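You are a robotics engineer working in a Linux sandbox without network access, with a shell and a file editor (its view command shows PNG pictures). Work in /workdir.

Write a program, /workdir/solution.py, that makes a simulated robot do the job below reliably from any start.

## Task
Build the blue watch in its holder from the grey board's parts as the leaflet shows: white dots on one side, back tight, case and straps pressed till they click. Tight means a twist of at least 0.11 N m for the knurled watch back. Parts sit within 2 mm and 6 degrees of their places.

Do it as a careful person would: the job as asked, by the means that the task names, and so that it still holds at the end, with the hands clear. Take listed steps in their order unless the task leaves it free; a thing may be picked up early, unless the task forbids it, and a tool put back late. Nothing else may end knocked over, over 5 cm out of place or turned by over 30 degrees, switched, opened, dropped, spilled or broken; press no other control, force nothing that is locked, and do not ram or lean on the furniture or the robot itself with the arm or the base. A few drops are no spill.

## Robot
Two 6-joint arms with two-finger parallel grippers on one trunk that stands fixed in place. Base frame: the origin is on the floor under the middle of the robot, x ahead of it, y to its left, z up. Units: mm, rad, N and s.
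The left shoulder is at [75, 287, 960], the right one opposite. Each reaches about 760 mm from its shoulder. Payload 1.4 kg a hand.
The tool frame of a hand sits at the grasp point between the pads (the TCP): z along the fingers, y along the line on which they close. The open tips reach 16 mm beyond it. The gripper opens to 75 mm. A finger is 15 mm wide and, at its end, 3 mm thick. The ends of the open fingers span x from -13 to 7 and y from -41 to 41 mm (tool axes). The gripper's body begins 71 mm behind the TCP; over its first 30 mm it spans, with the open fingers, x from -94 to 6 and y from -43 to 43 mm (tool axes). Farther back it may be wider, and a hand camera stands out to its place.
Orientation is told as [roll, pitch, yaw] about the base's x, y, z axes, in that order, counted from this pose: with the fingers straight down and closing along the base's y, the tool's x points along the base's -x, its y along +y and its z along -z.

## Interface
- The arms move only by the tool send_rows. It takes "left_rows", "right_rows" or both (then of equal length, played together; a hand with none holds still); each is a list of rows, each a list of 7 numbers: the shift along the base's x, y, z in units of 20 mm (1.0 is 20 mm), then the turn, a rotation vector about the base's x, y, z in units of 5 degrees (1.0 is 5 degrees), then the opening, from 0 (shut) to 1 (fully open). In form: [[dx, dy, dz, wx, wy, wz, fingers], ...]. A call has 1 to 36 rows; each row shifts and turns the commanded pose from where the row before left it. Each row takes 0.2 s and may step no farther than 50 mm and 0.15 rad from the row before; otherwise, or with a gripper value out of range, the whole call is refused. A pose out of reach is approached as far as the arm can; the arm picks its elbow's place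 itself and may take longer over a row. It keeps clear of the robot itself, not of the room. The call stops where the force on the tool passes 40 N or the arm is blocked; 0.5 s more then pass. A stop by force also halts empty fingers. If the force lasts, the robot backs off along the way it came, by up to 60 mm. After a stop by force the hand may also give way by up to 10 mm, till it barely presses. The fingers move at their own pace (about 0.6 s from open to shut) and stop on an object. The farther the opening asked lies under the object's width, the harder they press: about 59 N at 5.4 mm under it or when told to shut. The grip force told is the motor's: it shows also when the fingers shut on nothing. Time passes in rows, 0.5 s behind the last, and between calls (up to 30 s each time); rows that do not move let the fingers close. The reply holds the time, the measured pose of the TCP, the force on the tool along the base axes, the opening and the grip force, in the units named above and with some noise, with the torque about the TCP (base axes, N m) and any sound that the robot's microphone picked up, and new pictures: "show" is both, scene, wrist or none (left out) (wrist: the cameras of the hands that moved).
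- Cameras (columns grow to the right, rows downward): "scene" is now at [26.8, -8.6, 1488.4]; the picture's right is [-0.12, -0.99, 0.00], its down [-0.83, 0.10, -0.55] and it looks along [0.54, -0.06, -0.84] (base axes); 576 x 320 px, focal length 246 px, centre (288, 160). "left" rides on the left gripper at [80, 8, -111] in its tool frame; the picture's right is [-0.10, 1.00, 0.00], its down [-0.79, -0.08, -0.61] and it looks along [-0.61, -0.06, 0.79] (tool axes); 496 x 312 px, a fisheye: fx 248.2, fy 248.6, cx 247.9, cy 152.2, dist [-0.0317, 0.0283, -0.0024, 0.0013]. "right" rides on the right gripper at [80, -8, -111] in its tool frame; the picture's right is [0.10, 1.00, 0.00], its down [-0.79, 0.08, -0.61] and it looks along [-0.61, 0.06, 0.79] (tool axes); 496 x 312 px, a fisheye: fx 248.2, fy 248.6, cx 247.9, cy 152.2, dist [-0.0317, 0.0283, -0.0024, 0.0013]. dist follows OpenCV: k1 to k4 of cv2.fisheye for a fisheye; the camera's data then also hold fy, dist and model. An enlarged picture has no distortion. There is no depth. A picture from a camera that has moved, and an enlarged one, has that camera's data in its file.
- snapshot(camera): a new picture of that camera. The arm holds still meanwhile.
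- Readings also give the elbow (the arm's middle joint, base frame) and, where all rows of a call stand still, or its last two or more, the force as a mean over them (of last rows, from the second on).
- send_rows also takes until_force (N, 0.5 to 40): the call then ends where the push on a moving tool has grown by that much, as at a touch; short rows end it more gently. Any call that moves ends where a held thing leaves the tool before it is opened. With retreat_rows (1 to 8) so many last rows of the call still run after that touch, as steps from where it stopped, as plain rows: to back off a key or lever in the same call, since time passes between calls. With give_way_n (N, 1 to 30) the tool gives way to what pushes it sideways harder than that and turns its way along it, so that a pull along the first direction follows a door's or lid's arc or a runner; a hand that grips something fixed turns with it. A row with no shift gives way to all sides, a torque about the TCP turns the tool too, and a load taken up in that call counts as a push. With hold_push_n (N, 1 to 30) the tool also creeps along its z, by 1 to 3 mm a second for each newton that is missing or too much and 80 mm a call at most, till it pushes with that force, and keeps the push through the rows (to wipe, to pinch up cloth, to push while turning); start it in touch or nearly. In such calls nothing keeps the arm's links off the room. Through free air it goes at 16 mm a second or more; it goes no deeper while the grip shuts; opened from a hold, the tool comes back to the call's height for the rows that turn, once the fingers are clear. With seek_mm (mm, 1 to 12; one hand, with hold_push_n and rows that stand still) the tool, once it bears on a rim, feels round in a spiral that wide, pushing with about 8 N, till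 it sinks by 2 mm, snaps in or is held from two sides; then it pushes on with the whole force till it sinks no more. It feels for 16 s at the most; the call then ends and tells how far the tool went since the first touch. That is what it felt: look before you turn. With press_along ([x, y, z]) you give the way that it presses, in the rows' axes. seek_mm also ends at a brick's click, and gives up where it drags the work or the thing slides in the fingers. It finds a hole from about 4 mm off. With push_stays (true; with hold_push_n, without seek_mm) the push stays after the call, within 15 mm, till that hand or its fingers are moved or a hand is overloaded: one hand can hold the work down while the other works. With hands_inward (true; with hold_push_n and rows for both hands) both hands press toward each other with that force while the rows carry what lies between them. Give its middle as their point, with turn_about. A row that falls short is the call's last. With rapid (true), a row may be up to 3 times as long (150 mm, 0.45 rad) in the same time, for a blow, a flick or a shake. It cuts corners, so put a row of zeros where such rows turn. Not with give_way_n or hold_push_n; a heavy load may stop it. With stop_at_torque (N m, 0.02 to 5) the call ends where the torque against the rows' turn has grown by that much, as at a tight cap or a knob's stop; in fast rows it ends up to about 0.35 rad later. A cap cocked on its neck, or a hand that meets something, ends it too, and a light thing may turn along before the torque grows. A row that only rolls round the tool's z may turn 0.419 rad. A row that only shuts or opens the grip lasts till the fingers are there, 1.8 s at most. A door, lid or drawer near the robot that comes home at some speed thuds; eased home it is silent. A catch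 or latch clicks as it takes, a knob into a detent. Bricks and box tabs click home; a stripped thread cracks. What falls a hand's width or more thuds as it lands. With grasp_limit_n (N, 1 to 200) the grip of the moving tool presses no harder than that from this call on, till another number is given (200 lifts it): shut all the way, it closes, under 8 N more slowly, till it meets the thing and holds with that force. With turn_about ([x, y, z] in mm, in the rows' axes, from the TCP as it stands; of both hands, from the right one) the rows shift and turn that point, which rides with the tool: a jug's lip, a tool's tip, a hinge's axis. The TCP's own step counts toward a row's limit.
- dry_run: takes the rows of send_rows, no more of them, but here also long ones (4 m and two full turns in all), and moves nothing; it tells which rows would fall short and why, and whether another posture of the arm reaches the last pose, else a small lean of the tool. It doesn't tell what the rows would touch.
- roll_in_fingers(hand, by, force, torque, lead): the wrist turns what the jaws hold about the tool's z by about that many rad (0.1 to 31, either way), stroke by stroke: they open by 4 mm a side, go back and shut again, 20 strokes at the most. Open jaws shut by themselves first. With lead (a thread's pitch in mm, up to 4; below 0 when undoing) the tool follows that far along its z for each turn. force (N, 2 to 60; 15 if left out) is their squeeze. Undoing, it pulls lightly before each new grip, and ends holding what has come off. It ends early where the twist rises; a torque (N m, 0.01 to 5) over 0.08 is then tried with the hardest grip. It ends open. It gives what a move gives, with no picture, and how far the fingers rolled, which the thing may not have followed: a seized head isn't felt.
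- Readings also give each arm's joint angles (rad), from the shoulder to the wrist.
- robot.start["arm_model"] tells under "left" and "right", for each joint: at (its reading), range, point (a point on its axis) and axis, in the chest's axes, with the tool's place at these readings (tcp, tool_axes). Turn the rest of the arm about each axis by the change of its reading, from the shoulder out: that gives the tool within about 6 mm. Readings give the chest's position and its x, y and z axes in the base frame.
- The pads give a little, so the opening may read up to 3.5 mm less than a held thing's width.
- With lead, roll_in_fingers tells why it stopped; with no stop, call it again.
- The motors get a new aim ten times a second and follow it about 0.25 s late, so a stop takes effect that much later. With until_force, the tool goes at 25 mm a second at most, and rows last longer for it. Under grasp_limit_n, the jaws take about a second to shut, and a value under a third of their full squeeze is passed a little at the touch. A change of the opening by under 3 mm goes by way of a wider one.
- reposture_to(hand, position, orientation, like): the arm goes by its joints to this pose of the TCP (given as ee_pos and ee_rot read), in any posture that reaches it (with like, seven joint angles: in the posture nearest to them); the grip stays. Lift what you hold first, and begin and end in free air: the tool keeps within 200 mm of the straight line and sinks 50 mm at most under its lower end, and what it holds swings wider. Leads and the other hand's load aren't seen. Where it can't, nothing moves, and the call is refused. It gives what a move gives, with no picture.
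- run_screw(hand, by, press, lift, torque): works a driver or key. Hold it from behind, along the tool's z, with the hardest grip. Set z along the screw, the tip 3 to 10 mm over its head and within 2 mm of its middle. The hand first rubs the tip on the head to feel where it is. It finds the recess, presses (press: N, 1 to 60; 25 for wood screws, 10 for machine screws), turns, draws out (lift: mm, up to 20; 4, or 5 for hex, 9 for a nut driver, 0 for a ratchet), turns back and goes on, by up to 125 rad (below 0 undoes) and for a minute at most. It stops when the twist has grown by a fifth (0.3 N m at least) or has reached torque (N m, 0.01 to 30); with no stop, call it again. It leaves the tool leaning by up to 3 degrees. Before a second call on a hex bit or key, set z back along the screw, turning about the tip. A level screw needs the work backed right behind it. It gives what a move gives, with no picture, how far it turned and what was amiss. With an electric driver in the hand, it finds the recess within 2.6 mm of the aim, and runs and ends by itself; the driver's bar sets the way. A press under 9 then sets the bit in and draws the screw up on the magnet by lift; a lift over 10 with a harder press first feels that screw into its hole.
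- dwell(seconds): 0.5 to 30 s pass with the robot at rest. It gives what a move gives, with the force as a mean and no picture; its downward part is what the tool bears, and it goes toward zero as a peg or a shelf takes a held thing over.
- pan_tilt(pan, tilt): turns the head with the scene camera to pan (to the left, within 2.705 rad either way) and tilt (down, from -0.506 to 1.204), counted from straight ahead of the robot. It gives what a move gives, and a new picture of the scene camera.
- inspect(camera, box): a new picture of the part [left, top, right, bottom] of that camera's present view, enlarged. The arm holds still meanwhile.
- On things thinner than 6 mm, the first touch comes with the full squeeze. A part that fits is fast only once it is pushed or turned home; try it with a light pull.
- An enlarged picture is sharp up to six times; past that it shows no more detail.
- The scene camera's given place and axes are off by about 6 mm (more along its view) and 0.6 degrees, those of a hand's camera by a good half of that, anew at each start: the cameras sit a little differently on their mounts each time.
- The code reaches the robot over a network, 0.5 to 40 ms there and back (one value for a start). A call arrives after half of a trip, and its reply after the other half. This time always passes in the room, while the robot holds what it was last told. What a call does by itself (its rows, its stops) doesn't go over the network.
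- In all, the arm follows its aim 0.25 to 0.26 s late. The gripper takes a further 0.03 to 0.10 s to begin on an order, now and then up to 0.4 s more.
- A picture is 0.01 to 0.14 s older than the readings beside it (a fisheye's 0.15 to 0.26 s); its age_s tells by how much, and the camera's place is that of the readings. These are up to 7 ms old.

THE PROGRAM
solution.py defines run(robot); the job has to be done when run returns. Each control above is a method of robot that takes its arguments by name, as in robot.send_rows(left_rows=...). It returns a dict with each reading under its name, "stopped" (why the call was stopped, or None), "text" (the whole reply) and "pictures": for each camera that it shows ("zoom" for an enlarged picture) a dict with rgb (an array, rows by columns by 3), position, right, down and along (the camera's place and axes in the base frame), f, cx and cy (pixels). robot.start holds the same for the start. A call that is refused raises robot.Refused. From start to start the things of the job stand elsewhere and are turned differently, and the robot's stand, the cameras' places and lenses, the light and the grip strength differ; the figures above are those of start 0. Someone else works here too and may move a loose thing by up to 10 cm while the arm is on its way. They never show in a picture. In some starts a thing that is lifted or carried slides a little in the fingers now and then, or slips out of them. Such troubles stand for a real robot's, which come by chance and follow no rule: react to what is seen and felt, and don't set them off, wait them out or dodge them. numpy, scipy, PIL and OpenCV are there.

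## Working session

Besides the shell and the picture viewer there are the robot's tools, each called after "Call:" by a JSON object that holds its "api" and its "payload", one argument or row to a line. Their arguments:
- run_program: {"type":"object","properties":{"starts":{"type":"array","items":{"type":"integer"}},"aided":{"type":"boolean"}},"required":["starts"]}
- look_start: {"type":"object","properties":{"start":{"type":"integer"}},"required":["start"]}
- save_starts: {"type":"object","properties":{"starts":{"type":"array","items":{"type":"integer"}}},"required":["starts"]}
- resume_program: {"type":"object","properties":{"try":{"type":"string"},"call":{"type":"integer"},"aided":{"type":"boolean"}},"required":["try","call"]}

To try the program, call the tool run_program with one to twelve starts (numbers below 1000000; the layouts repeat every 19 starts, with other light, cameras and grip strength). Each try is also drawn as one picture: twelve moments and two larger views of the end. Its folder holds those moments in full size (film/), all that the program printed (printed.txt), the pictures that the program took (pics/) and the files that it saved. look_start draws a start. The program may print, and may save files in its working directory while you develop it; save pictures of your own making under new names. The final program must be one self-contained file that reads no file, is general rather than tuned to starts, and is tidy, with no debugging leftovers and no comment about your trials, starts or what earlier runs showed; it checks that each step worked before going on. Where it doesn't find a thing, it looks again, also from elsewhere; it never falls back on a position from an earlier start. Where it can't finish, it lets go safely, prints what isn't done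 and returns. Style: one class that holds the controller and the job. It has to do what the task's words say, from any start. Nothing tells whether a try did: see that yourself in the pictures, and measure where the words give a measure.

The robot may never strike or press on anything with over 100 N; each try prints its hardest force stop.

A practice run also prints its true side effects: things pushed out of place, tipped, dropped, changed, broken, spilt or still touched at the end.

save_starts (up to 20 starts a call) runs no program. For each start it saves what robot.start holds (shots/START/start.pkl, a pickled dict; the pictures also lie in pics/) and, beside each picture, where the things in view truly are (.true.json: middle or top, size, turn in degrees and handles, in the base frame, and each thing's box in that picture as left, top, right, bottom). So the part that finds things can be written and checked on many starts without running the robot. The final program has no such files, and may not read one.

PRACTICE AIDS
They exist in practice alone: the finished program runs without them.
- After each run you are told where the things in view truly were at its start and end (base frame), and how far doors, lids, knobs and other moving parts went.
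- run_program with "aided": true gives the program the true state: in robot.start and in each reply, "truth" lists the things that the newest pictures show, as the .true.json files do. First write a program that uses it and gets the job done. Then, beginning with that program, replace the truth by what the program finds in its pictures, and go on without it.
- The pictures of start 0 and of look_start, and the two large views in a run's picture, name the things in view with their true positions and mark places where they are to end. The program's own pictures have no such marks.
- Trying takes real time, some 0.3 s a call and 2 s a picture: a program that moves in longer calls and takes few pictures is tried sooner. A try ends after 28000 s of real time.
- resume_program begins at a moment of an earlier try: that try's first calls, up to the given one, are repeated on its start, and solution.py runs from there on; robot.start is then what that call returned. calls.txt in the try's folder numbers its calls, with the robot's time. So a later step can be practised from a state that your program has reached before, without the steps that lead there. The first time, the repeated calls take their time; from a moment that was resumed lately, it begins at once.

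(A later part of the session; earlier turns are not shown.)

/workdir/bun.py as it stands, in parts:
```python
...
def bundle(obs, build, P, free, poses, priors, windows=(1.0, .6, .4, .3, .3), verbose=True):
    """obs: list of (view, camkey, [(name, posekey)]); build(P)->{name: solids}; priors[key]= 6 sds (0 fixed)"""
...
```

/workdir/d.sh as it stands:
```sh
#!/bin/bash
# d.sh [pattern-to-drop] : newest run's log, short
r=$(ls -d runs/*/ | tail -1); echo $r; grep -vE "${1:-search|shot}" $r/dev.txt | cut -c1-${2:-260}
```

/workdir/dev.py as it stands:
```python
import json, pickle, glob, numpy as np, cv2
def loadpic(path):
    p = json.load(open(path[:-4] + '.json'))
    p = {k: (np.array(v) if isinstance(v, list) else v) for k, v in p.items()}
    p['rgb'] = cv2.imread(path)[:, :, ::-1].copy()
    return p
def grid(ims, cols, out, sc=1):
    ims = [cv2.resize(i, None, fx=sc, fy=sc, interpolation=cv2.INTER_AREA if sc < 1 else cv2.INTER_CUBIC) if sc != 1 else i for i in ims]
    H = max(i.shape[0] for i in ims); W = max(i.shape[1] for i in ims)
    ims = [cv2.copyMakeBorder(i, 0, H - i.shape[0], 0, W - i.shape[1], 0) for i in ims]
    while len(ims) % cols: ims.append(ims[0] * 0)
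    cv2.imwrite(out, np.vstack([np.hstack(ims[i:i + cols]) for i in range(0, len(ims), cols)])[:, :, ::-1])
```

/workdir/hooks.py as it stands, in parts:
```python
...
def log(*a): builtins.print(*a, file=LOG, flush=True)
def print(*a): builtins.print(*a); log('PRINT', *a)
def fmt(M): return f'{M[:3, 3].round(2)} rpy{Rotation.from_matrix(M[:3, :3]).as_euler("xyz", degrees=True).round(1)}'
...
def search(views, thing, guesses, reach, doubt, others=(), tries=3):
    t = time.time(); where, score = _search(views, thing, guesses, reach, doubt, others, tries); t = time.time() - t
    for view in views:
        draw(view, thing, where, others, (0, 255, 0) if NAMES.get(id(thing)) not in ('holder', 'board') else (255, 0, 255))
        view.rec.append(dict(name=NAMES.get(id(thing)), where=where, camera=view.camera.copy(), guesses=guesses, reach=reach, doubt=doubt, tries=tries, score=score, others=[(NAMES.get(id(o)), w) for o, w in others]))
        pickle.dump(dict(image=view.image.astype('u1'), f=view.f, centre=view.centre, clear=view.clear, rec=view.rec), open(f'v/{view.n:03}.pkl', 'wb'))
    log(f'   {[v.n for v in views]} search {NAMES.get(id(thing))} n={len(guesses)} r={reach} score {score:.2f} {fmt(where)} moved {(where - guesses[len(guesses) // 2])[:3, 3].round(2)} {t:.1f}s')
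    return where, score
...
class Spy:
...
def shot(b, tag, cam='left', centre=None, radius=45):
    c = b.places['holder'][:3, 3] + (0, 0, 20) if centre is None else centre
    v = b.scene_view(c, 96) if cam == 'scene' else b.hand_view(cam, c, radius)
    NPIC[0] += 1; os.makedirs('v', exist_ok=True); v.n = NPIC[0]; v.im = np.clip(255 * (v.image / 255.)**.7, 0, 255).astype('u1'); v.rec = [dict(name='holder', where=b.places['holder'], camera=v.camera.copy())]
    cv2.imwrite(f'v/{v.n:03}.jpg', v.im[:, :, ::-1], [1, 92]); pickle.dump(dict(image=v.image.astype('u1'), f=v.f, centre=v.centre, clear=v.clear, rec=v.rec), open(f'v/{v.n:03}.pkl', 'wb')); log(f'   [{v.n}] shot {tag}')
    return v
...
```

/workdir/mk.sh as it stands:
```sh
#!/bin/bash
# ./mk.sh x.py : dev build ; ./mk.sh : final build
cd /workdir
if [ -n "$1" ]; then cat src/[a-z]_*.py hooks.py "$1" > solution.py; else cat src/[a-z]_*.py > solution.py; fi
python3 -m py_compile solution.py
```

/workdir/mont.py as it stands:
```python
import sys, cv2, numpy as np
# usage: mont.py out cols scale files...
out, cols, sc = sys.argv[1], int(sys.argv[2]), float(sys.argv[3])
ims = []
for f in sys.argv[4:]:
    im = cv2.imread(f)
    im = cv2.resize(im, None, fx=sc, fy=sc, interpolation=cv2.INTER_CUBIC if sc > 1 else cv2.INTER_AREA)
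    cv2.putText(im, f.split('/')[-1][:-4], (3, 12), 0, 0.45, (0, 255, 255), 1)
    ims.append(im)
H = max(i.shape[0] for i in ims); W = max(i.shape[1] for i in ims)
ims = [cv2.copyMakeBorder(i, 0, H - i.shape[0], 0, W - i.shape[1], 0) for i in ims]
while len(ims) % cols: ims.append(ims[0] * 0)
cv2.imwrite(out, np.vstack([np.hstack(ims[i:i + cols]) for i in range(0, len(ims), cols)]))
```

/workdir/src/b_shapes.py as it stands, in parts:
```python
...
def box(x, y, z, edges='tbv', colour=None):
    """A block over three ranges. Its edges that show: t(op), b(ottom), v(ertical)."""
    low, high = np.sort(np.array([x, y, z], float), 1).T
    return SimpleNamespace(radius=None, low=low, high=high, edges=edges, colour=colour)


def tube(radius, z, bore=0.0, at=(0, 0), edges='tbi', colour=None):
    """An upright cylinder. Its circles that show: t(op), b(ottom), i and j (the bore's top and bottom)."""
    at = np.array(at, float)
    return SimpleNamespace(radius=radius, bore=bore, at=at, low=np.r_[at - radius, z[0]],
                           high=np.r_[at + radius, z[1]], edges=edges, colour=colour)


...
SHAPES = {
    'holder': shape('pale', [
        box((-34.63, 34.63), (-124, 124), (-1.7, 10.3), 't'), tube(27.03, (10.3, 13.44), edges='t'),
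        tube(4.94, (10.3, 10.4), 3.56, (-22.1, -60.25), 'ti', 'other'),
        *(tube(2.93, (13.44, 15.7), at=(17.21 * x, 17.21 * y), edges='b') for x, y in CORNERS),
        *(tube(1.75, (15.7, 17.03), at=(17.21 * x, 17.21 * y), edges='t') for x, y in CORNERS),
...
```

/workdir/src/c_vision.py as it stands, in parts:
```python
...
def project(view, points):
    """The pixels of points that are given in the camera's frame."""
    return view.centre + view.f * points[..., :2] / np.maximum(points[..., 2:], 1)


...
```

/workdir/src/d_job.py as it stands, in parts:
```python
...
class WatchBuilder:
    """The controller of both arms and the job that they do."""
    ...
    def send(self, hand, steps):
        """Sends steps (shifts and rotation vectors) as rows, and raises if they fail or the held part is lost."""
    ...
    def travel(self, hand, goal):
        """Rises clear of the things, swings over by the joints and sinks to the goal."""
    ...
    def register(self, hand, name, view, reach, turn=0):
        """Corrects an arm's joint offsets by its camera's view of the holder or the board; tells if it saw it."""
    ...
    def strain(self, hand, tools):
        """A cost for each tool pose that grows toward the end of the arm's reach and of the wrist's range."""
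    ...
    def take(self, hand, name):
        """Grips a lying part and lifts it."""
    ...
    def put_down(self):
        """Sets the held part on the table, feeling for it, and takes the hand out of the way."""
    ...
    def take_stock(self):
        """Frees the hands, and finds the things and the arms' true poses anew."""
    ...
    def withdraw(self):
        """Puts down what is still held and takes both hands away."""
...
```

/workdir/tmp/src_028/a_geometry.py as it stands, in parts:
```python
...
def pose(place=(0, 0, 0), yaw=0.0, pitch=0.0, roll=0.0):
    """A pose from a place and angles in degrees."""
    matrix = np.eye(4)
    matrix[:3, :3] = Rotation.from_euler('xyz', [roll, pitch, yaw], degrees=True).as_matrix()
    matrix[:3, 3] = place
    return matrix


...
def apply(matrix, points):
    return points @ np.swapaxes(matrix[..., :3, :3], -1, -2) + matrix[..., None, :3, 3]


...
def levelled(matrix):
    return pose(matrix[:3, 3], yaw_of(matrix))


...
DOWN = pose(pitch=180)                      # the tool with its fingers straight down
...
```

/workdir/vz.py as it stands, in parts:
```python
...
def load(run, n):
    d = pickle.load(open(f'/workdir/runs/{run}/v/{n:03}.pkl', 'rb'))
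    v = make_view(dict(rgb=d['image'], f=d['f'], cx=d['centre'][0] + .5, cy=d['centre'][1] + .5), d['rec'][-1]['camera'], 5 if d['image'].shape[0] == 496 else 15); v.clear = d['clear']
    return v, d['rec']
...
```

View /tmp/m.png

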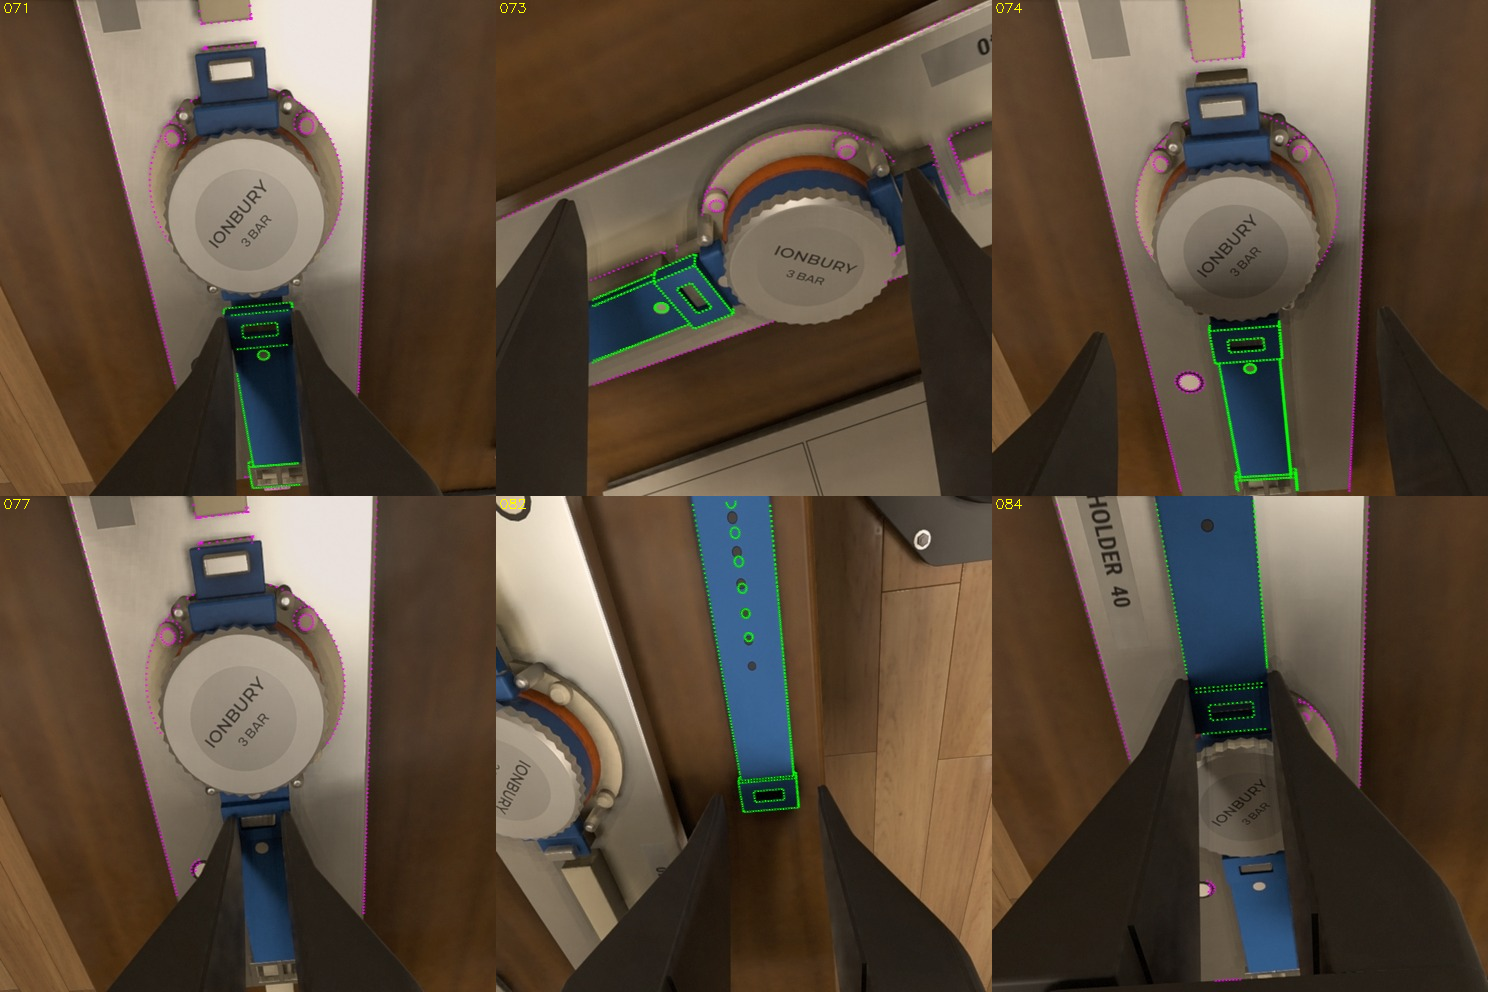

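```bash
cd /workdir && cat bun.py devv.py; sed -n 1,200p models.py | head -60; cat t3.py
```

```text
from vz import *
def bundle(obs, build, P, free, poses, priors, windows=(1.0, .6, .4, .3, .3), verbose=True):
    """obs: list of (view, camkey, [(name, posekey)]); build(P)->{name: solids}; priors[key]= 6 sds (0 fixed)"""
    keys = list(poses); n = 6 * len(keys) + len(free); tot = np.zeros(n)
    sd = np.concatenate([np.maximum(np.array(priors.get(k, [50] * 6), float), 1e-5) * ([1] * 3 + [np.pi / 180] * 3) for k in keys] + [np.full(len(free), 1.5)])
    def edges(P, step=.7): return {k: (s, np.vstack([edge_points(x, step) for x in s])) for k, s in build(P).items()}
    for win in windows:
        for it in range(2):
            E = edges(P); dE = []
            for f in free:
                for h in (1e-4, -1e-4):
                    e = edges({**P, f: P[f] + h})
                    if all(len(e[k][1]) == len(E[k][1]) for k in E): break
                dE.append({k: (e[k][1] - E[k][1])[:, :3] / h for k in E})
            J, R, W, T = [], [], [], []
            for view, ck, items in obs:
                view.camera = poses[ck]
                for name, pk in items:
                    th = SimpleNamespace(solids=E[name][0]); where = poses[pk]
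                    oth = [(SimpleNamespace(solids=E[a][0]), poses[b]) for a, b in items if a != name]
                    e = E[name][1]; idx = np.where(unhidden(view, th, where, e[:, :3], oth))[0]
                    tc = inv(view.camera) @ where; px, nm = edge_pixels(view, tc, e[idx]); ok = in_picture(view, px); idx, px, nm = idx[ok], px[ok], nm[ok]
                    if len(idx) < 5: continue
                    ppm = pixels_per_mm(view, where); w = max(2, int(win * ppm)); miss, st = nearest_edges(view, px, nm, w); pts = e[idx, :3]
                    sl = np.stack([((project(view, apply(tc, pts + s)) - px) * nm).sum(1) * 100 for s in np.eye(3) / 100], 1)
                    j = np.zeros((len(idx), n)); a = 6 * keys.index(pk); j[:, a:a + 6] = np.c_[sl, np.cross(pts, sl)]
                    sc = sl @ tc[:3, :3].T; a = 6 * keys.index(ck); j[:, a:a + 6] = -np.c_[sc, np.cross(apply(tc, pts), sc)]
                    for i, d in enumerate(dE): j[:, 6 * len(keys) + i] = (sl * d[name][idx]).sum(1)
                    J.append(j); R.append(miss); W.append(st); T.append(np.full(len(idx), max(.35 * w, .7)))
            J, R, W, T = np.vstack(J), np.concatenate(R), np.concatenate(W), np.concatenate(T); x = np.zeros(n)
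            for _ in range(6):
                w = .5 * W / (1 + ((R - J @ x) / T)**2)**2; H = J.T * w @ J + np.diag(1 / sd**2)
                x = np.linalg.solve(H, J.T * w @ R - tot / sd**2)
            tot += x
            for i, k in enumerate(keys): poses[k] = poses[k] @ from_twist(x[6 * i:6 * i + 6])
            for i, f in enumerate(free): P[f] += x[6 * len(keys) + i]
    err = np.sqrt(np.diag(inv(H)))
    if verbose: print('rms', np.sqrt((w * (R - J @ x)**2).sum() / w.sum()).round(3), 'inl', (w.sum() / .5 / len(w)).round(3), ' '.join(f'{f}={P[f]:.2f}({err[6 * len(keys) + i] * 100:.0f})' for i, f in enumerate(free)))
    for view, ck, items in obs: view.camera = poses[ck]
    return {k: SimpleNamespace(solids=s, edges=e) for k, (s, e) in edges(P, 1.0).items()}
def fmt(M): return f'{M[:3, 3].round(2)} rpy{Rotation.from_matrix(M[:3, :3]).as_euler("xyz", degrees=True).round(1)}'
"""dev helpers for the real program's vision"""
import os; os.environ['OMP_NUM_THREADS'] = '1'; os.environ['OPENBLAS_NUM_THREADS'] = '1'
import pickle, json, glob, time, sys
exec(''.join(open(f'/workdir/src/{n}.py').read() for n in ('a_geometry', 'b_shapes', 'c_vision')))
from dev import grid
np.set_printoptions(suppress=True, linewidth=200, precision=2)
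def overlay(view, items, im=None, others=(), col=(0, 255, 0), gamma=.8):
    if im is None: im = np.clip(255 * (view.image / 255.)**gamma, 0, 255).astype('u1')
    for thing, where in items:
        e = thing.edges[unhidden(view, thing, where, thing.edges[:, :3], others)]
        uv = project(view, apply(inv(view.camera) @ where, e[:, :3]))
        for u in uv[in_picture(view, uv)]: cv2.circle(im, tuple(np.round(u * 16).astype(int)), 6, col, -1, cv2.LINE_AA, 4)
    return im
TN = {'holder': 'watch holder', 'board': 'watch kit board', 'leaflet': 'watch leaflet', 'bezel': 'orange bezel', 'case': 'blue watch case', 'display': 'round display board',
      'ring': 'yellow retaining ring', 'back': 'knurled watch back', 'buckle strap': 'buckle strap', 'holed strap': 'holed strap'}
from bun import *
def holder(p):
    return [box((-p.hw, p.hw), (-p.hl, p.hl), (0, 10.3), "t"), tube(p.nr, (10.3, p.nz), edges='t'),
        tube(5.0, (10.3, 10.4), p.hdr, (p.hdx, p.hdy), 'i'),
        *(tube(p.pr, (p.nz, 15.7), at=(p.pa * x, p.pa * y), edges='b') for x, y in CORNERS),
        *(tube(p.pt, (15.7, p.pz), at=(p.pa * x, p.pa * y), edges='t') for x, y in CORNERS),
        *(tube(1.6, (13.4, 24.2), at=(11.9 * x, 22.7 * y), edges='') for x, y in CORNERS),
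        *(box((-p.bw, p.bw), (p.b0 * y, p.b1 * y), (10.3, p.bz), 'tv') for y in ENDS),
        *(box((-p.rw, p.rw), (p.r0 * y, p.r1 * y), (10.3, p.rz)) for y in ENDS)]
PH = dict(hw=35., hl=125., nr=27.35, nz=13.6, hdr=3.6, hdx=-22.3, hdy=-60.8, pr=3., pa=17.5, pt=1.83, pz=17.1, bw=6., b0=23.9, b1=35.8, bz=19.35, rw=5.47, r0=40.5, r1=120.8, rz=21.4)
def case(p):
    return [tube(p.r, (p.h0, p.h), p.ri), tube(19.6, (0, p.h0), p.ri, edges=''), tube(p.ri, (0, p.f), p.g, edges='i'), tube(p.g, (0, p.f - .1), edges=''),
        tube(p.dr, (p.az, p.az + .02), at=(0, -p.dy), edges='t'),
        *(box((-p.aw, p.aw), (18.8 * y, p.a1 * y), (p.az0, p.az)) for y in ENDS),
        *(box((-p.lw, p.lw), (p.a1 * y, p.l * y), (p.lz0, p.lz)) for y in ENDS),
        *(box((-p.tx, p.tx), ((p.ty - p.tw) * y, (p.ty + p.tw) * y), (p.lz, p.tz), 't') for y in ENDS)]
PC = dict(h=12., l=35.4, r=20.22, ri=18.55, f=1.4, g=13.1, h0=4.26, aw=9.9, a1=25.4, az0=5.03, az=9.73, lw=7.99, lz0=4.0, lz=5.9, ty=32.1, tx=4.7, tw=1.6, tz=10.4, dy=22.64, dr=2.03)
def bezel(p): return [tube(p.br, (p.bz0, 6), p.bri), tube(p.bri, (0, p.bf), p.bg, edges='i'), tube(p.bg, (0, p.bf - .1), edges='')]
PB = dict(br=21.2, bri=19.8, bz0=1.2, bf=1.7, bg=15.57)
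PH.update(hw=35.05, hdx=-22.37, hdy=-60.98, pr=2.97, pa=17.42, pt=1.77, pz=17.23, bw=6.05, b0=23.77, bz=19.4, rw=5.5, r0=40.46, rz=21.45)
PC.update(l=35.8, r=20.41, ri=18.79, f=1.34, g=13.25, h0=4.24, aw=10.04, a1=25.69, az0=5.29, az=9.65, lw=8.05, lz0=4.5, lz=6.04, ty=32.45, tx=4.66, tw=1.53, tz=10.56, dy=22.89)
def display(p):
    return [tube(p.Dr, (p.Dz0, 3.6), edges='t'), tube(16, (0, 2.6), edges=''),
        box((p.x0, p.x1), (p.y0, p.y1), (3.6, p.zb), 't'), box((p.tx0, p.tx1), (p.y1, p.y2), (3.6, p.zb), 't'),
        tube(p.mr, (3.6, p.mz), at=(p.mx, p.my), edges='t'),
        tube(p.sr, (3.6, 3.62), at=(p.s1x, p.s1y), edges='t'), tube(p.sr, (3.6, 3.62), at=(p.s2x, p.s2y), edges='t'), *(tube(p.qr, (3.6, 3.62), at=(p.qx, p.qy - p.qd * k), edges='t') for k in range(4))]
PD = dict(Dr=17.5, Dz0=2.6, x0=-5.49, x1=9.2, y0=-13.22, y1=7.53, zb=8.09, tx0=-6., tx1=9.2, y2=14.16, mr=4.15, mz=7.31, mx=-10.14, my=-.86, sr=1., s1x=-13.7, s1y=6.3, s2x=13.7, s2y=6.3)
PD.update(x0=-5.42, x1=7.65, y0=-13.28, y1=7.27, zb=7.91, tx0=-6.4, tx1=8.53, y2=14.0, mr=3.75, mz=7.4, mx=-10.74, my=-1.45, sr=.93, s1x=-13.0, s1y=5.62, s2x=-7.7, s2y=7.2, qr=.55, qx=12.1, qy=2.3, qd=2.2)
PD.update(Dr=17.73, x0=-5.53, x1=8.01, y0=-13.25, y1=7.51, zb=8.25, tx0=-6.44, tx1=8.68, y2=13.87, mr=3.85, mz=8.05, mx=-10.9, my=-.96, sr=.91, s1x=-13.16, s1y=5.73, s2x=-7.76, s2y=7.41, qr=.52, qx=12.62, qy=1.85, qd=2.2)
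for D in (PH, PC, PD, PB):
    for k in D: D[k] = round(D[k] / 1.012, 2)
def ring(p): return [tube(p.Rr, (0, p.Rh), p.Rb, edges='tbij')]
PR = dict(Rr=17.5, Rh=4.3, Rb=15.83)
def back(p): return [tube(p.kb, (0, p.k0), edges='b'), tube(p.kr, (p.k0, p.k1), edges='tb'), tube(p.kt, (p.k1, 8), edges='t'), tube(p.kd, (8, 8.01), edges='t')]
PK = dict(kb=18., k0=3.03, k1=6.69, kr=20.6, kt=19.8, kd=13.16)
from models import *
P={**PH,**PC,**PK,**PB}
def build(P): p=SimpleNamespace(**P); return dict(holder=holder(p),case=case(p),back=back(p),bezel=bezel(p))
obs=[];poses={'H':np.eye(4),'B':pose((0,0,13.05))};pri={'H':[0]*6}
def add(run,n,items):
    v,rec=load(run,n); r=[r for r in rec if r['name']=='holder'][-1]; k=f'c{run[:3]}_{n}'; poses[k]=inv(r['where'])@r['camera']; obs.append((v,k,items)); return rec,r
import re
L=open('runs/028_start2/dev.txt').read()
for tag,z in (('back',25.5),('screwed',24)):
    poses['C'+tag]=pose((0,0,15.18)); poses['K'+tag]=pose((0,0,z)); pri['K'+tag]=[9,9,9,9,9,0]
    for n in re.findall(r'\[(\d+)\] shot '+tag,L): add('028_start2',int(n),[('holder','H'),('case','C'+tag),('back','K'+tag)])
bundle(obs,build,P,[],poses,pri,windows=(2,1.5,1,.6))
for k in poses:
    if k[0] in 'CK': print(k,fmt(poses[k]))
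T=bundle(obs,build,P,['k0','k1','kr','kt','kd'],poses,pri,windows=(1.2,.8,.6,.4,.3,.3))
for k in poses:
    if k[0] in 'CK': print(k,fmt(poses[k]))
ims=[big(v,[(T[a],poses[b]) for a,b in items[-2:]],box,3) for (v,k,items),box in zip([obs[2],obs[7]],[(120,150,370,390),(120,150,370,390)])]
cv2.imwrite('/tmp/m.png', np.hstack(ims)[:, :, ::-1])
```

```bash
cd /workdir && cat > x8.py <<'E'
def run(robot):
    b = WatchBuilder(Spy(robot)); b.take_stock()
    H = b.places['holder']
    for n, y in (('holed strap', 0), ('buckle strap', 0)):
        pass
    relays = b.relays
    for n, p in (('holed strap', H @ pose((-62, 30, -1.7))), ('buckle strap', H @ pose((-62, -85, -1.7)))):
        b.take('right', n)
        b.relays = lambda name: (np.array([p]), np.zeros(1))
        b.put_down(); b.relays = relays
    for n in ('holed strap', 'buckle strap'):
        c = apply(b.places[n], np.array([[10, -20, 2.]]))[0]; b.openings['left'] = 75.
        for yaw, lean, back, up in ((-90, 0, 0, 45), (-90, -30, 25, 50), (-45, -20, 15, 45), (0, -20, 15, 45), (60, -20, 15, 45), (85, 10, 0, 45), (85, -25, 15, 45)):
            t = pose(c - back * pose(yaw=yaw)[:3, 0] + (0, 0, up), yaw, lean) @ DOWN
            if b.strain('left', t) > 50: log('skip', yaw); continue
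            b.travel('left', t); b.send('left', [np.zeros(6)] * 2)
            v = shot(b, n, centre=c, radius=85); b.register('left', 'holder', v, 12, 2.5)
            search([v], SHAPES[n], [b.places[n]], 12, (5, 5, 5, 3, 3, 5))
    b.withdraw()
E
./mk.sh x8.py
```

```text
(no output)
```

Call:
{"api": "run_program", "payload": {
  "starts": [1],
  "aided": true
}}

```text
start 1: the program ran to its end; ended at 292 s after 191 calls; force stops 0; side effects: none; picture: runs/031_start1/film.png
truly, at the start (base frame, mm): orange bezel middle [510.0, -34.0, 797.0], turned -89.0 degrees; round display board middle [514.0, -204.0, 798.0], turned -89.0 degrees; yellow retaining ring middle [443.0, -36.0, 797.0], turned -89.0 degrees; blue watch case middle [405.0, -383.0, 786.0], turned -21.0 degrees; knurled watch back middle [445.0, -111.0, 798.0], turned -89.0 degrees; buckle strap middle [447.0, -195.0, 797.0], turned -89.0 degrees; holed strap middle [396.0, -149.0, 797.0], turned 91.0 degrees; watch holder middle [410.0, 160.0, 793.0], turned -90.0 degrees; watch kit board middle [457.0, -121.0, 787.0], turned -89.0 degrees; watch leaflet middle [592.0, 276.0, 913.0], turned -96.0 degrees
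truly, at the end (base frame, mm): orange bezel middle [510.0, -34.0, 797.0], turned -89.0 degrees; round display board middle [514.0, -204.0, 798.0], turned -89.0 degrees; blue watch case middle [405.0, -383.0, 786.0], turned -21.0 degrees; knurled watch back middle [445.0, -111.0, 798.0], turned -89.0 degrees; buckle strap middle [346.0, 40.0, 783.0], turned -90.0 degrees; holed strap middle [348.0, 143.0, 783.0], turned 90.0 degrees; watch leaflet middle [592.0, 276.0, 913.0], turned -96.0 degrees; watch holder middle [410.0, 160.0, 793.0], turned -90.0 degrees; test jig power switch middle [645.0, 641.0, 827.0], slid to 0.0 (shut 0.0, open 12.0)
truly, parts that move: test jig power switch slides from 0 (shut) to 12 (open) mm: 0 at the start, 0 to 0 on the way, 0 at the end; first part of the holed strap turns from -40 (shut) to 40 (open) degrees: 0.3 at the start, 0.3 to 0.3 on the way, 0.3 at the end
```

```bash
cd /workdir && ./d.sh "plan|moved in|settle|seen" 170 | tail -48 | cut -c1-130; python3 mont.py /tmp/m.png 4 0.76 $(for n in $(grep -oP '\[\K\d+(?=\] shot)' runs/031_start1/dev.txt | head -12); do printf "runs/031_start1/v/%03d.jpg " $n; done)
```

```text
take right buckle strap @call 53 t=96.8
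   [9] search buckle strap n=35 r=25 score 1.99 [ 443.9  -168.5   792.95] rpy[-1.2 -0.5  1.6] moved [-0.67 -2.19 -1.22] 1.6s
   [10] search buckle strap n=3 r=8 score 1.99 [ 444.17 -169.04  793.76] rpy[-0.7  0.2  1.6] moved [ 0.27 -0.54 -0.4 ] 0.4s
  held [-33.91   0.    17.47] rpy[-179.4   -0.2  -89.9] w 17.5 53.4 tool [ 447.65 -202.86  843.22] rpy[-0.3  0.5 91.8] true (76, [
put_down @call 76 t=128.0
   [11] search buckle strap n=1 r=2.5 score 1.95 [344.21  68.51 813.88] rpy[-1.  -3.2  1. ] moved [-0.22  0.37  1.73] 0.1s
  release [345.91  71.7  784.05] rpy[ 0.3 -1.1  0.7] F 3.9
   [12] shot holed strap
   [12] search holder n=9 r=12 score 2.19 [407.4  159.06 791.52] rpy[ 0.8 -0.3  0.1] moved [1.58 4.21 9.61] 0.7s
   [12] search holed strap n=1 r=12 score 2.24 [344.47 183.74 779.21] rpy[-0.3  0.3  0.4] moved [-3.98 -4.47 -0.79] 0.1s
   [13] shot holed strap
   [13] search holder n=9 r=12 score 2.12 [402.65 151.24 776.4 ] rpy[-0.   1.2  0.5] moved [-3.17 -3.61 -5.51] 0.8s
   [13] search holed strap n=1 r=12 score 2.24 [344.28 182.2  778.67] rpy[-0.5  0.5  0.4] moved [-4.17 -6.01 -1.33] 0.1s
   [14] shot holed strap
   [14] search holder n=9 r=12 score 2.20 [405.8  155.23 784.17] rpy[-0.4 -1.1  0.7] moved [-0.02  0.39  2.26] 1.0s
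   [14] search holed strap n=1 r=12 score 2.19 [343.97 184.6  781.26] rpy[ 0.  -1.2  0.3] moved [-4.48 -3.61  1.26] 0.2s
   [15] shot holed strap
   [15] search holder n=9 r=12 score 2.10 [407.65 154.91 782.56] rpy[ 0.3 -1.1  0.7] moved [1.83 0.07 0.66] 1.7s
   [15] search holed strap n=1 r=12 score 2.02 [345.65 184.4  779.4 ] rpy[-0.7 -1.5 -0.4] moved [-2.81 -3.81 -0.6 ] 0.2s
   [16] shot holed strap
   [16] search holder n=9 r=12 score 2.19 [408.16 156.11 783.24] rpy[0.5 0.4 0.2] moved [2.34 1.27 1.33] 1.1s
   [16] search holed strap n=1 r=12 score 2.14 [344.15 184.25 780.31] rpy[-0.6 -1.5  0. ] moved [-4.3  -3.96  0.31] 0.2s
   [17] shot holed strap
   [17] search holder n=9 r=12 score 2.18 [404.63 150.72 779.89] rpy[0.6 1.6 0.8] moved [-1.19 -4.12 -2.01] 1.5s
   [17] search holed strap n=1 r=12 score 2.01 [343.65 184.17 780.57] rpy[-0.5  0.1  0.2] moved [-4.8  -4.04  0.57] 0.2s
   [18] shot holed strap
   [18] search holder n=9 r=12 score 2.18 [407.48 160.21 783.89] rpy[-0.4 -0.3  0.2] moved [1.66 5.36 1.99] 1.1s
   [18] search holed strap n=1 r=12 score 2.12 [343.95 183.8  780.57] rpy[-1.2 -0.5  0.3] moved [-4.5  -4.41  0.57] 0.3s
   [19] shot buckle strap
   [19] search holder n=9 r=12 score 2.34 [403.92 153.75 780.07] rpy[-2.7  1.4 -0.1] moved [-1.9  -1.1  -1.84] 1.5s
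   [19] search buckle strap n=1 r=12 score 1.98 [342.59  68.56 779.73] rpy[0.9 0.1 1.2] moved [-3.32 -3.14 -0.27] 0.2s
   [20] shot buckle strap
   [20] search holder n=9 r=12 score 2.27 [400.73 156.24 774.15] rpy[0.8 1.7 1.5] moved [-5.09  1.4  -7.76] 1.1s
   [20] search buckle strap n=1 r=12 score 1.96 [342.44  69.06 780.6 ] rpy[-0.3  0.3  0.8] moved [-3.47 -2.64  0.6 ] 0.2s
   [21] shot buckle strap
   [21] search holder n=9 r=12 score 2.31 [407.   153.9  785.36] rpy[-0.4 -1.3  0.5] moved [ 1.18 -0.94  3.45] 1.0s
   [21] search buckle strap n=1 r=12 score 1.98 [342.09  69.31 781.15] rpy[ 0.6 -1.6  0.8] moved [-3.82 -2.39  1.15] 0.2s
   [22] shot buckle strap
   [22] search holder n=9 r=12 score 2.06 [406.12 154.96 785.26] rpy[ 0.4 -0.8  0.7] moved [0.3  0.12 3.36] 1.2s
   [22] search buckle strap n=1 r=12 score 1.98 [344.6   69.19 779.07] rpy[-0.6 -1.1 -0.1] moved [-1.31 -2.51 -0.93] 0.2s
   [23] shot buckle strap
   [23] search holder n=9 r=12 score 2.11 [409.42 154.42 785.56] rpy[ 0.7 -0.1  0. ] moved [ 3.6  -0.43  3.65] 1.2s
   [23] search buckle strap n=1 r=12 score 1.96 [343.33  69.51 780.31] rpy[-0.9 -1.1 -0. ] moved [-2.58 -2.19  0.31] 0.2s
   [24] shot buckle strap
   [24] search holder n=9 r=12 score 2.00 [402.43 155.09 778.35] rpy[0.9 2.2 1.2] moved [-3.39  0.24 -3.55] 1.1s
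   [24] search buckle strap n=1 r=12 score 1.99 [342.19  68.81 780.55] rpy[-0.5 -0.1  0.2] moved [-3.72 -2.89  0.55] 0.2s
skip 85
withdraw @call 186 t=279.8
```

View /tmp/m.png

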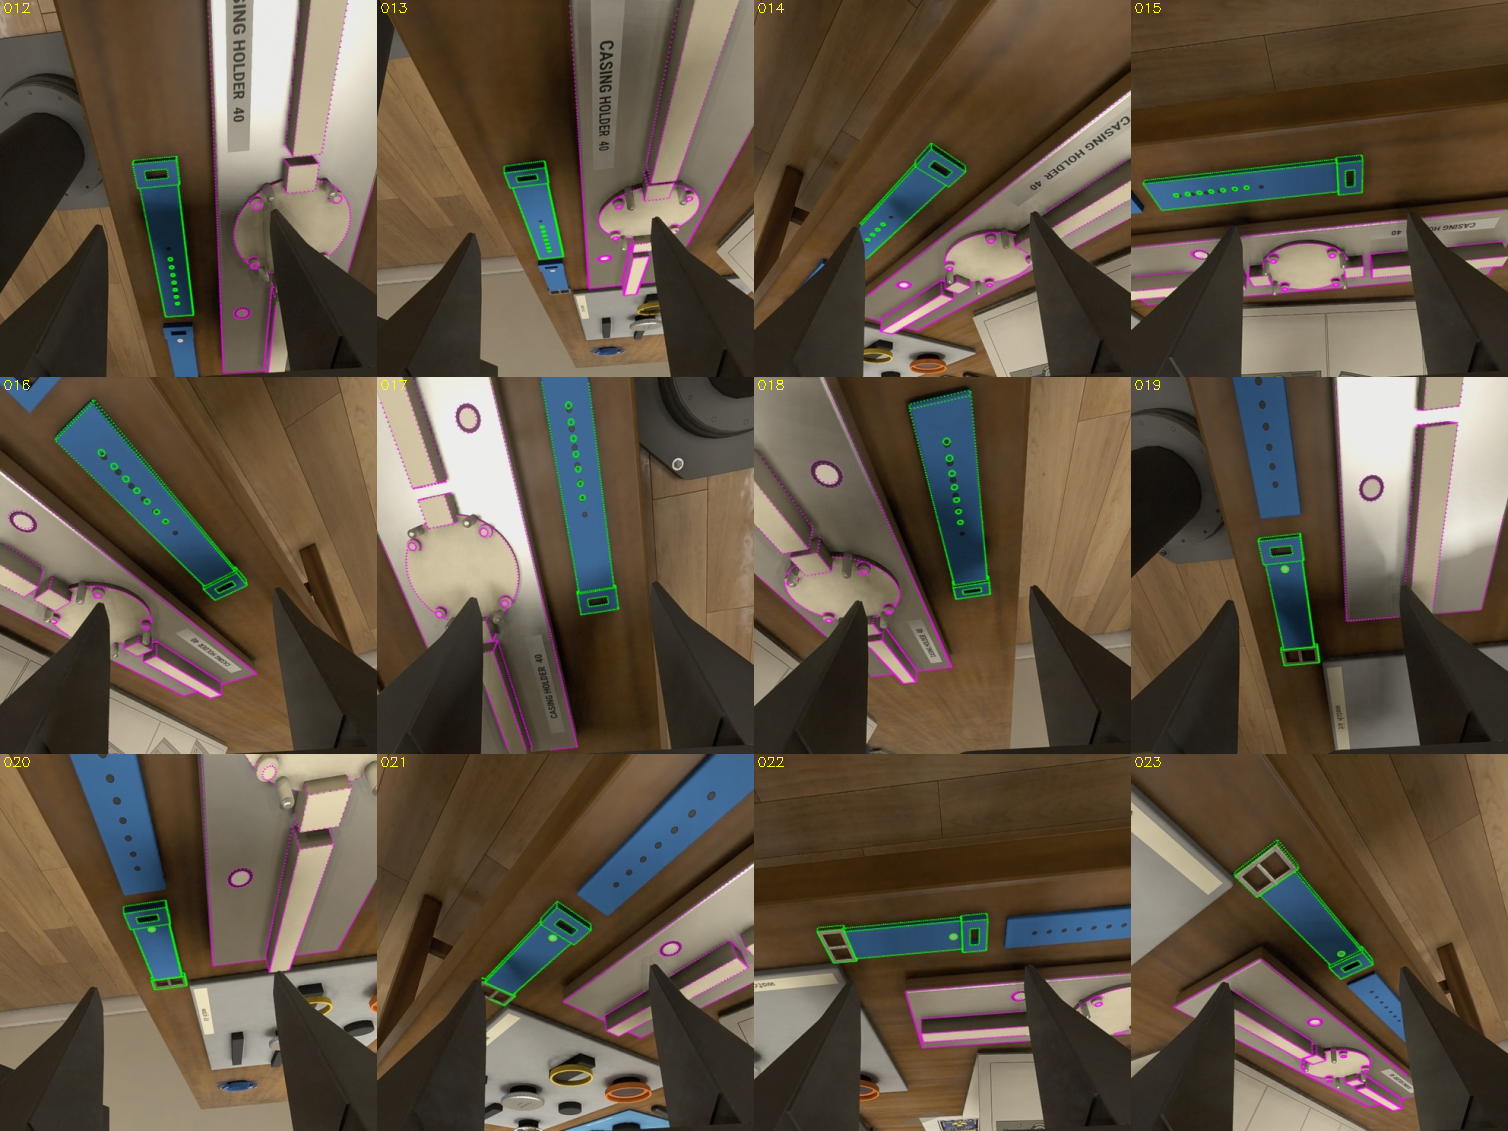

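```bash
cd /workdir && cat > t6.py <<'E'
from models import *
def head(p): return [box((-p.ew, p.ew), (p.e0, p.e1), (p.ez, p.eh)), box((-p.sx, p.sx), (-p.sy, p.sy), (p.eh, p.eh+.01), 't')]
def holed(p): return head(p)+[box((-p.w, p.w), (-p.Lh, p.e0), (p.t0, p.t))]+[tube(p.hr,(p.t,p.t+.02),at=(0,p.h0+p.hd*k),edges='t') for k in range(7)]
def buckle(p): return head(p)+[box((-p.w, p.w), (-p.L, p.e0), (p.t0, p.t)), tube(p.dr2,(p.t,p.t+.02),at=(0,p.dy2),edges='t'), box((-p.bw2,p.bw2),(p.bb,-p.L),(p.t0,p.bh))]
PS=dict(ew=10,e0=-6.03,e1=6.03,ez=0,eh=4.2,sx=5.21,sy=2.21,w=9.21,Lh=99.5,t0=0,t=2.57,hr=1.15,h0=-87.5,hd=7.,L=61.8,dr2=1.72,dy2=-10.19,bw2=11,bb=-74.5,bh=2.58)
if __name__=='__main__':
    P={**PS}
    def build(P): p=SimpleNamespace(**P); return dict(holder=SHAPES['holder'].solids,holed=holed(p),buckle=buckle(p))
    obs=[];poses={'H':np.eye(4)};pri={'H':[0]*6}
    run='031_start1'
    for n in range(12,25):
        v,rec=load(run,n); r=[r for r in rec if r['name']=='holder'][-1]; k=f'c{n}'; poses[k]=inv(r['where'])@r['camera']
        s=rec[-1]; key=s['name'][0]+'S'
        if key not in poses: poses[key]=poses[k]@inv(s['camera'])@s['where']
        obs.append((v,k,[('holder','H'),(s['name'].split()[0],key)]))
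    bundle(obs,build,P,[],poses,pri,windows=(2,1.5,1,.6))
    for k in ('hS','bS'): print(k,fmt(poses[k]))
    T=bundle(obs,build,P,[k for k in PS if k not in('ez',)],poses,pri,windows=(1.2,.8,.6,.4,.3,.3))
    for k in ('hS','bS'): print(k,fmt(poses[k]))
    ims=[]
    for i in (0,2,3,5,7,10):
        v,k,items=obs[i]; c=project(v,apply(inv(v.camera)@poses[items[1][1]],np.array([[0,-5,2.]])))[0].astype(int); b=(c[0]-50,c[1]-50,c[0]+50,c[1]+50)
        ims.append(big(v,[(T[a],poses[b_]) for a,b_ in items[-1:]],b,5,gamma=.5))
    cv2.imwrite('/tmp/m.png', np.vstack([np.hstack(ims[:3]),np.hstack(ims[3:])])[:, :, ::-1])
E
python3 t6.py
```

```text
rms 0.268 inl 0.481 
hS [-61.14  29.65  -1.76] rpy[-0.1 -1.5 -0.2]
bS [-63.9  -85.27  -1.18] rpy[ 0.2 -1.   0.1]
rms 0.247 inl 0.526 ew=9.92(3) e0=-5.79(6) e1=6.02(6) eh=4.27(11) sx=5.17(6) sy=2.19(4) w=9.28(1) Lh=99.58(9) t0=2.40(11) t=2.44(11) hr=1.20(3) h0=-85.76(10) hd=6.97(2) L=61.60(9) dr2=1.90(9) dy2=-10.23(14) bw2=10.94(4) bb=-74.39(11) bh=2.52(14)
hS [-61.16  29.66  -1.74] rpy[-0.3 -1.2 -0.1]
bS [-63.82 -85.22  -1.29] rpy[ 0.  -1.2  0.2]
```

View /tmp/m.png

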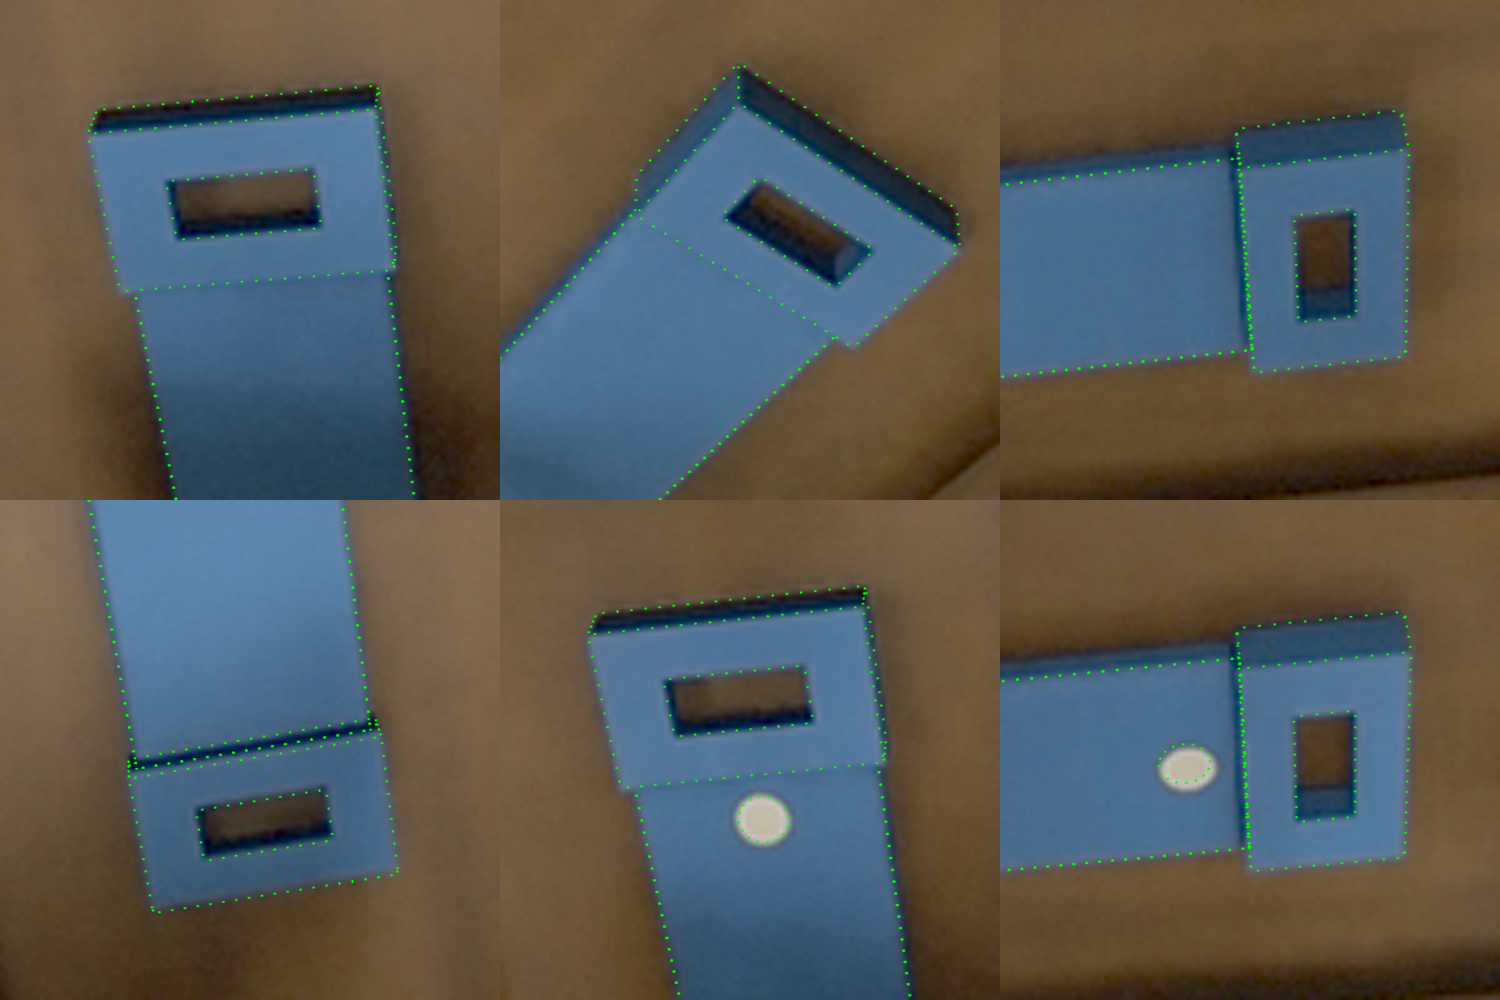

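```bash
cd /workdir && python3 - <<'E'
s=open('t6.py').read()
s=s.replace("if key not in poses: poses[key]=poses[k]@inv(s['camera'])@s['where']","if key not in poses: poses[key]=levelled(poses[k]@inv(s['camera'])@s['where']); pri[key]=[9,9,9,0,0,9]")
s=s.replace("not in('ez',)","not in('ez','t0')").replace("dr2=1.72","dr2=2.05").replace("h0=-87.5","h0=-85.8")
s=s.replace("(-p.Lh, p.e0)","(-p.Lh, p.e2)").replace("(-p.L, p.e0)","(-p.L, p.e2)").replace("e1=6.03,","e1=6.03,e2=-6.6,")
open('t6.py','w').write(s)
E
python3 t6.py
```

```text
rms 0.273 inl 0.483 
hS [-61.46  29.66  -1.28] rpy[-0.  -0.  -0.1]
bS [-63.97 -85.62  -1.58] rpy[ 0.  -0.   0.2]
rms 0.248 inl 0.521 ew=9.96(4) e0=-5.84(6) e1=6.02(6) e2=-6.68(6) eh=1.38(6) sx=5.23(7) sy=2.20(4) w=9.34(1) Lh=99.60(9) t=0.02(4) hr=1.21(3) h0=-85.98(9) hd=7.00(2) L=61.58(8) dr2=1.92(8) dy2=-10.03(13) bw2=11.01(4) bb=-74.33(10) bh=0.09(8)
hS [-61.79  29.7    1.48] rpy[-0.  -0.  -0.1]
bS [-64.06 -85.69   1.27] rpy[ 0.  -0.   0.2]
```

View /tmp/m.png

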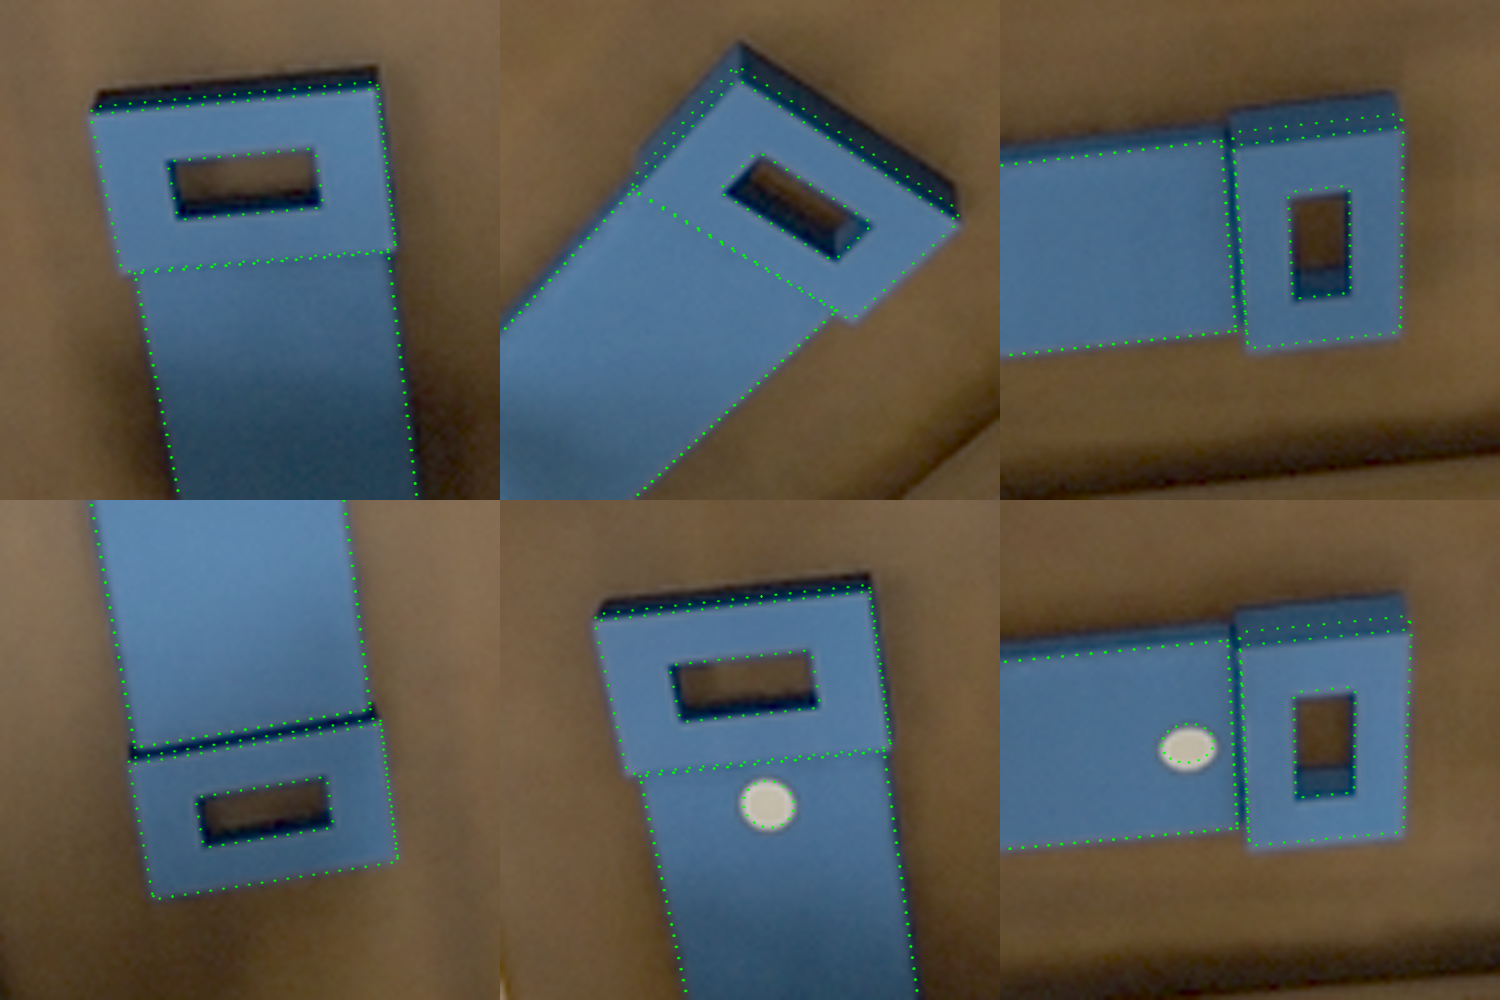

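```bash
cd /workdir && python3 - <<'E'
s=open('t6.py').read()
s=s.replace("(p.t0, p.t))","(p.t0, p.t),'t')").replace("(p.t0,p.bh))","(p.t0,p.bh),'t')").replace("t=2.57","t=2.9").replace("bh=2.58","bh=2.9").replace("w=9.21","w=9.34")
open('t6.py','w').write(s)
E
python3 t6.py
```

```text
rms 0.258 inl 0.51 
hS [-61.7   29.66  -1.4 ] rpy[ 0.  -0.  -0.1]
bS [-64.01 -85.64  -1.71] rpy[ 0.  -0.   0.2]
rms 0.253 inl 0.517 ew=9.95(3) e0=-5.83(6) e1=6.05(5) e2=-6.64(8) eh=4.41(11) sx=5.22(6) sy=2.20(4) w=9.34(2) Lh=99.64(10) t=2.98(12) hr=1.21(3) h0=-85.95(9) hd=7.00(2) L=61.53(9) dr2=1.92(8) dy2=-10.07(13) bw2=11.02(5) bb=-74.26(11) bh=3.06(15)
hS [-61.75  29.7   -1.54] rpy[-0.  -0.  -0.1]
bS [-63.99 -85.69  -1.8 ] rpy[ 0.  -0.   0.2]
```

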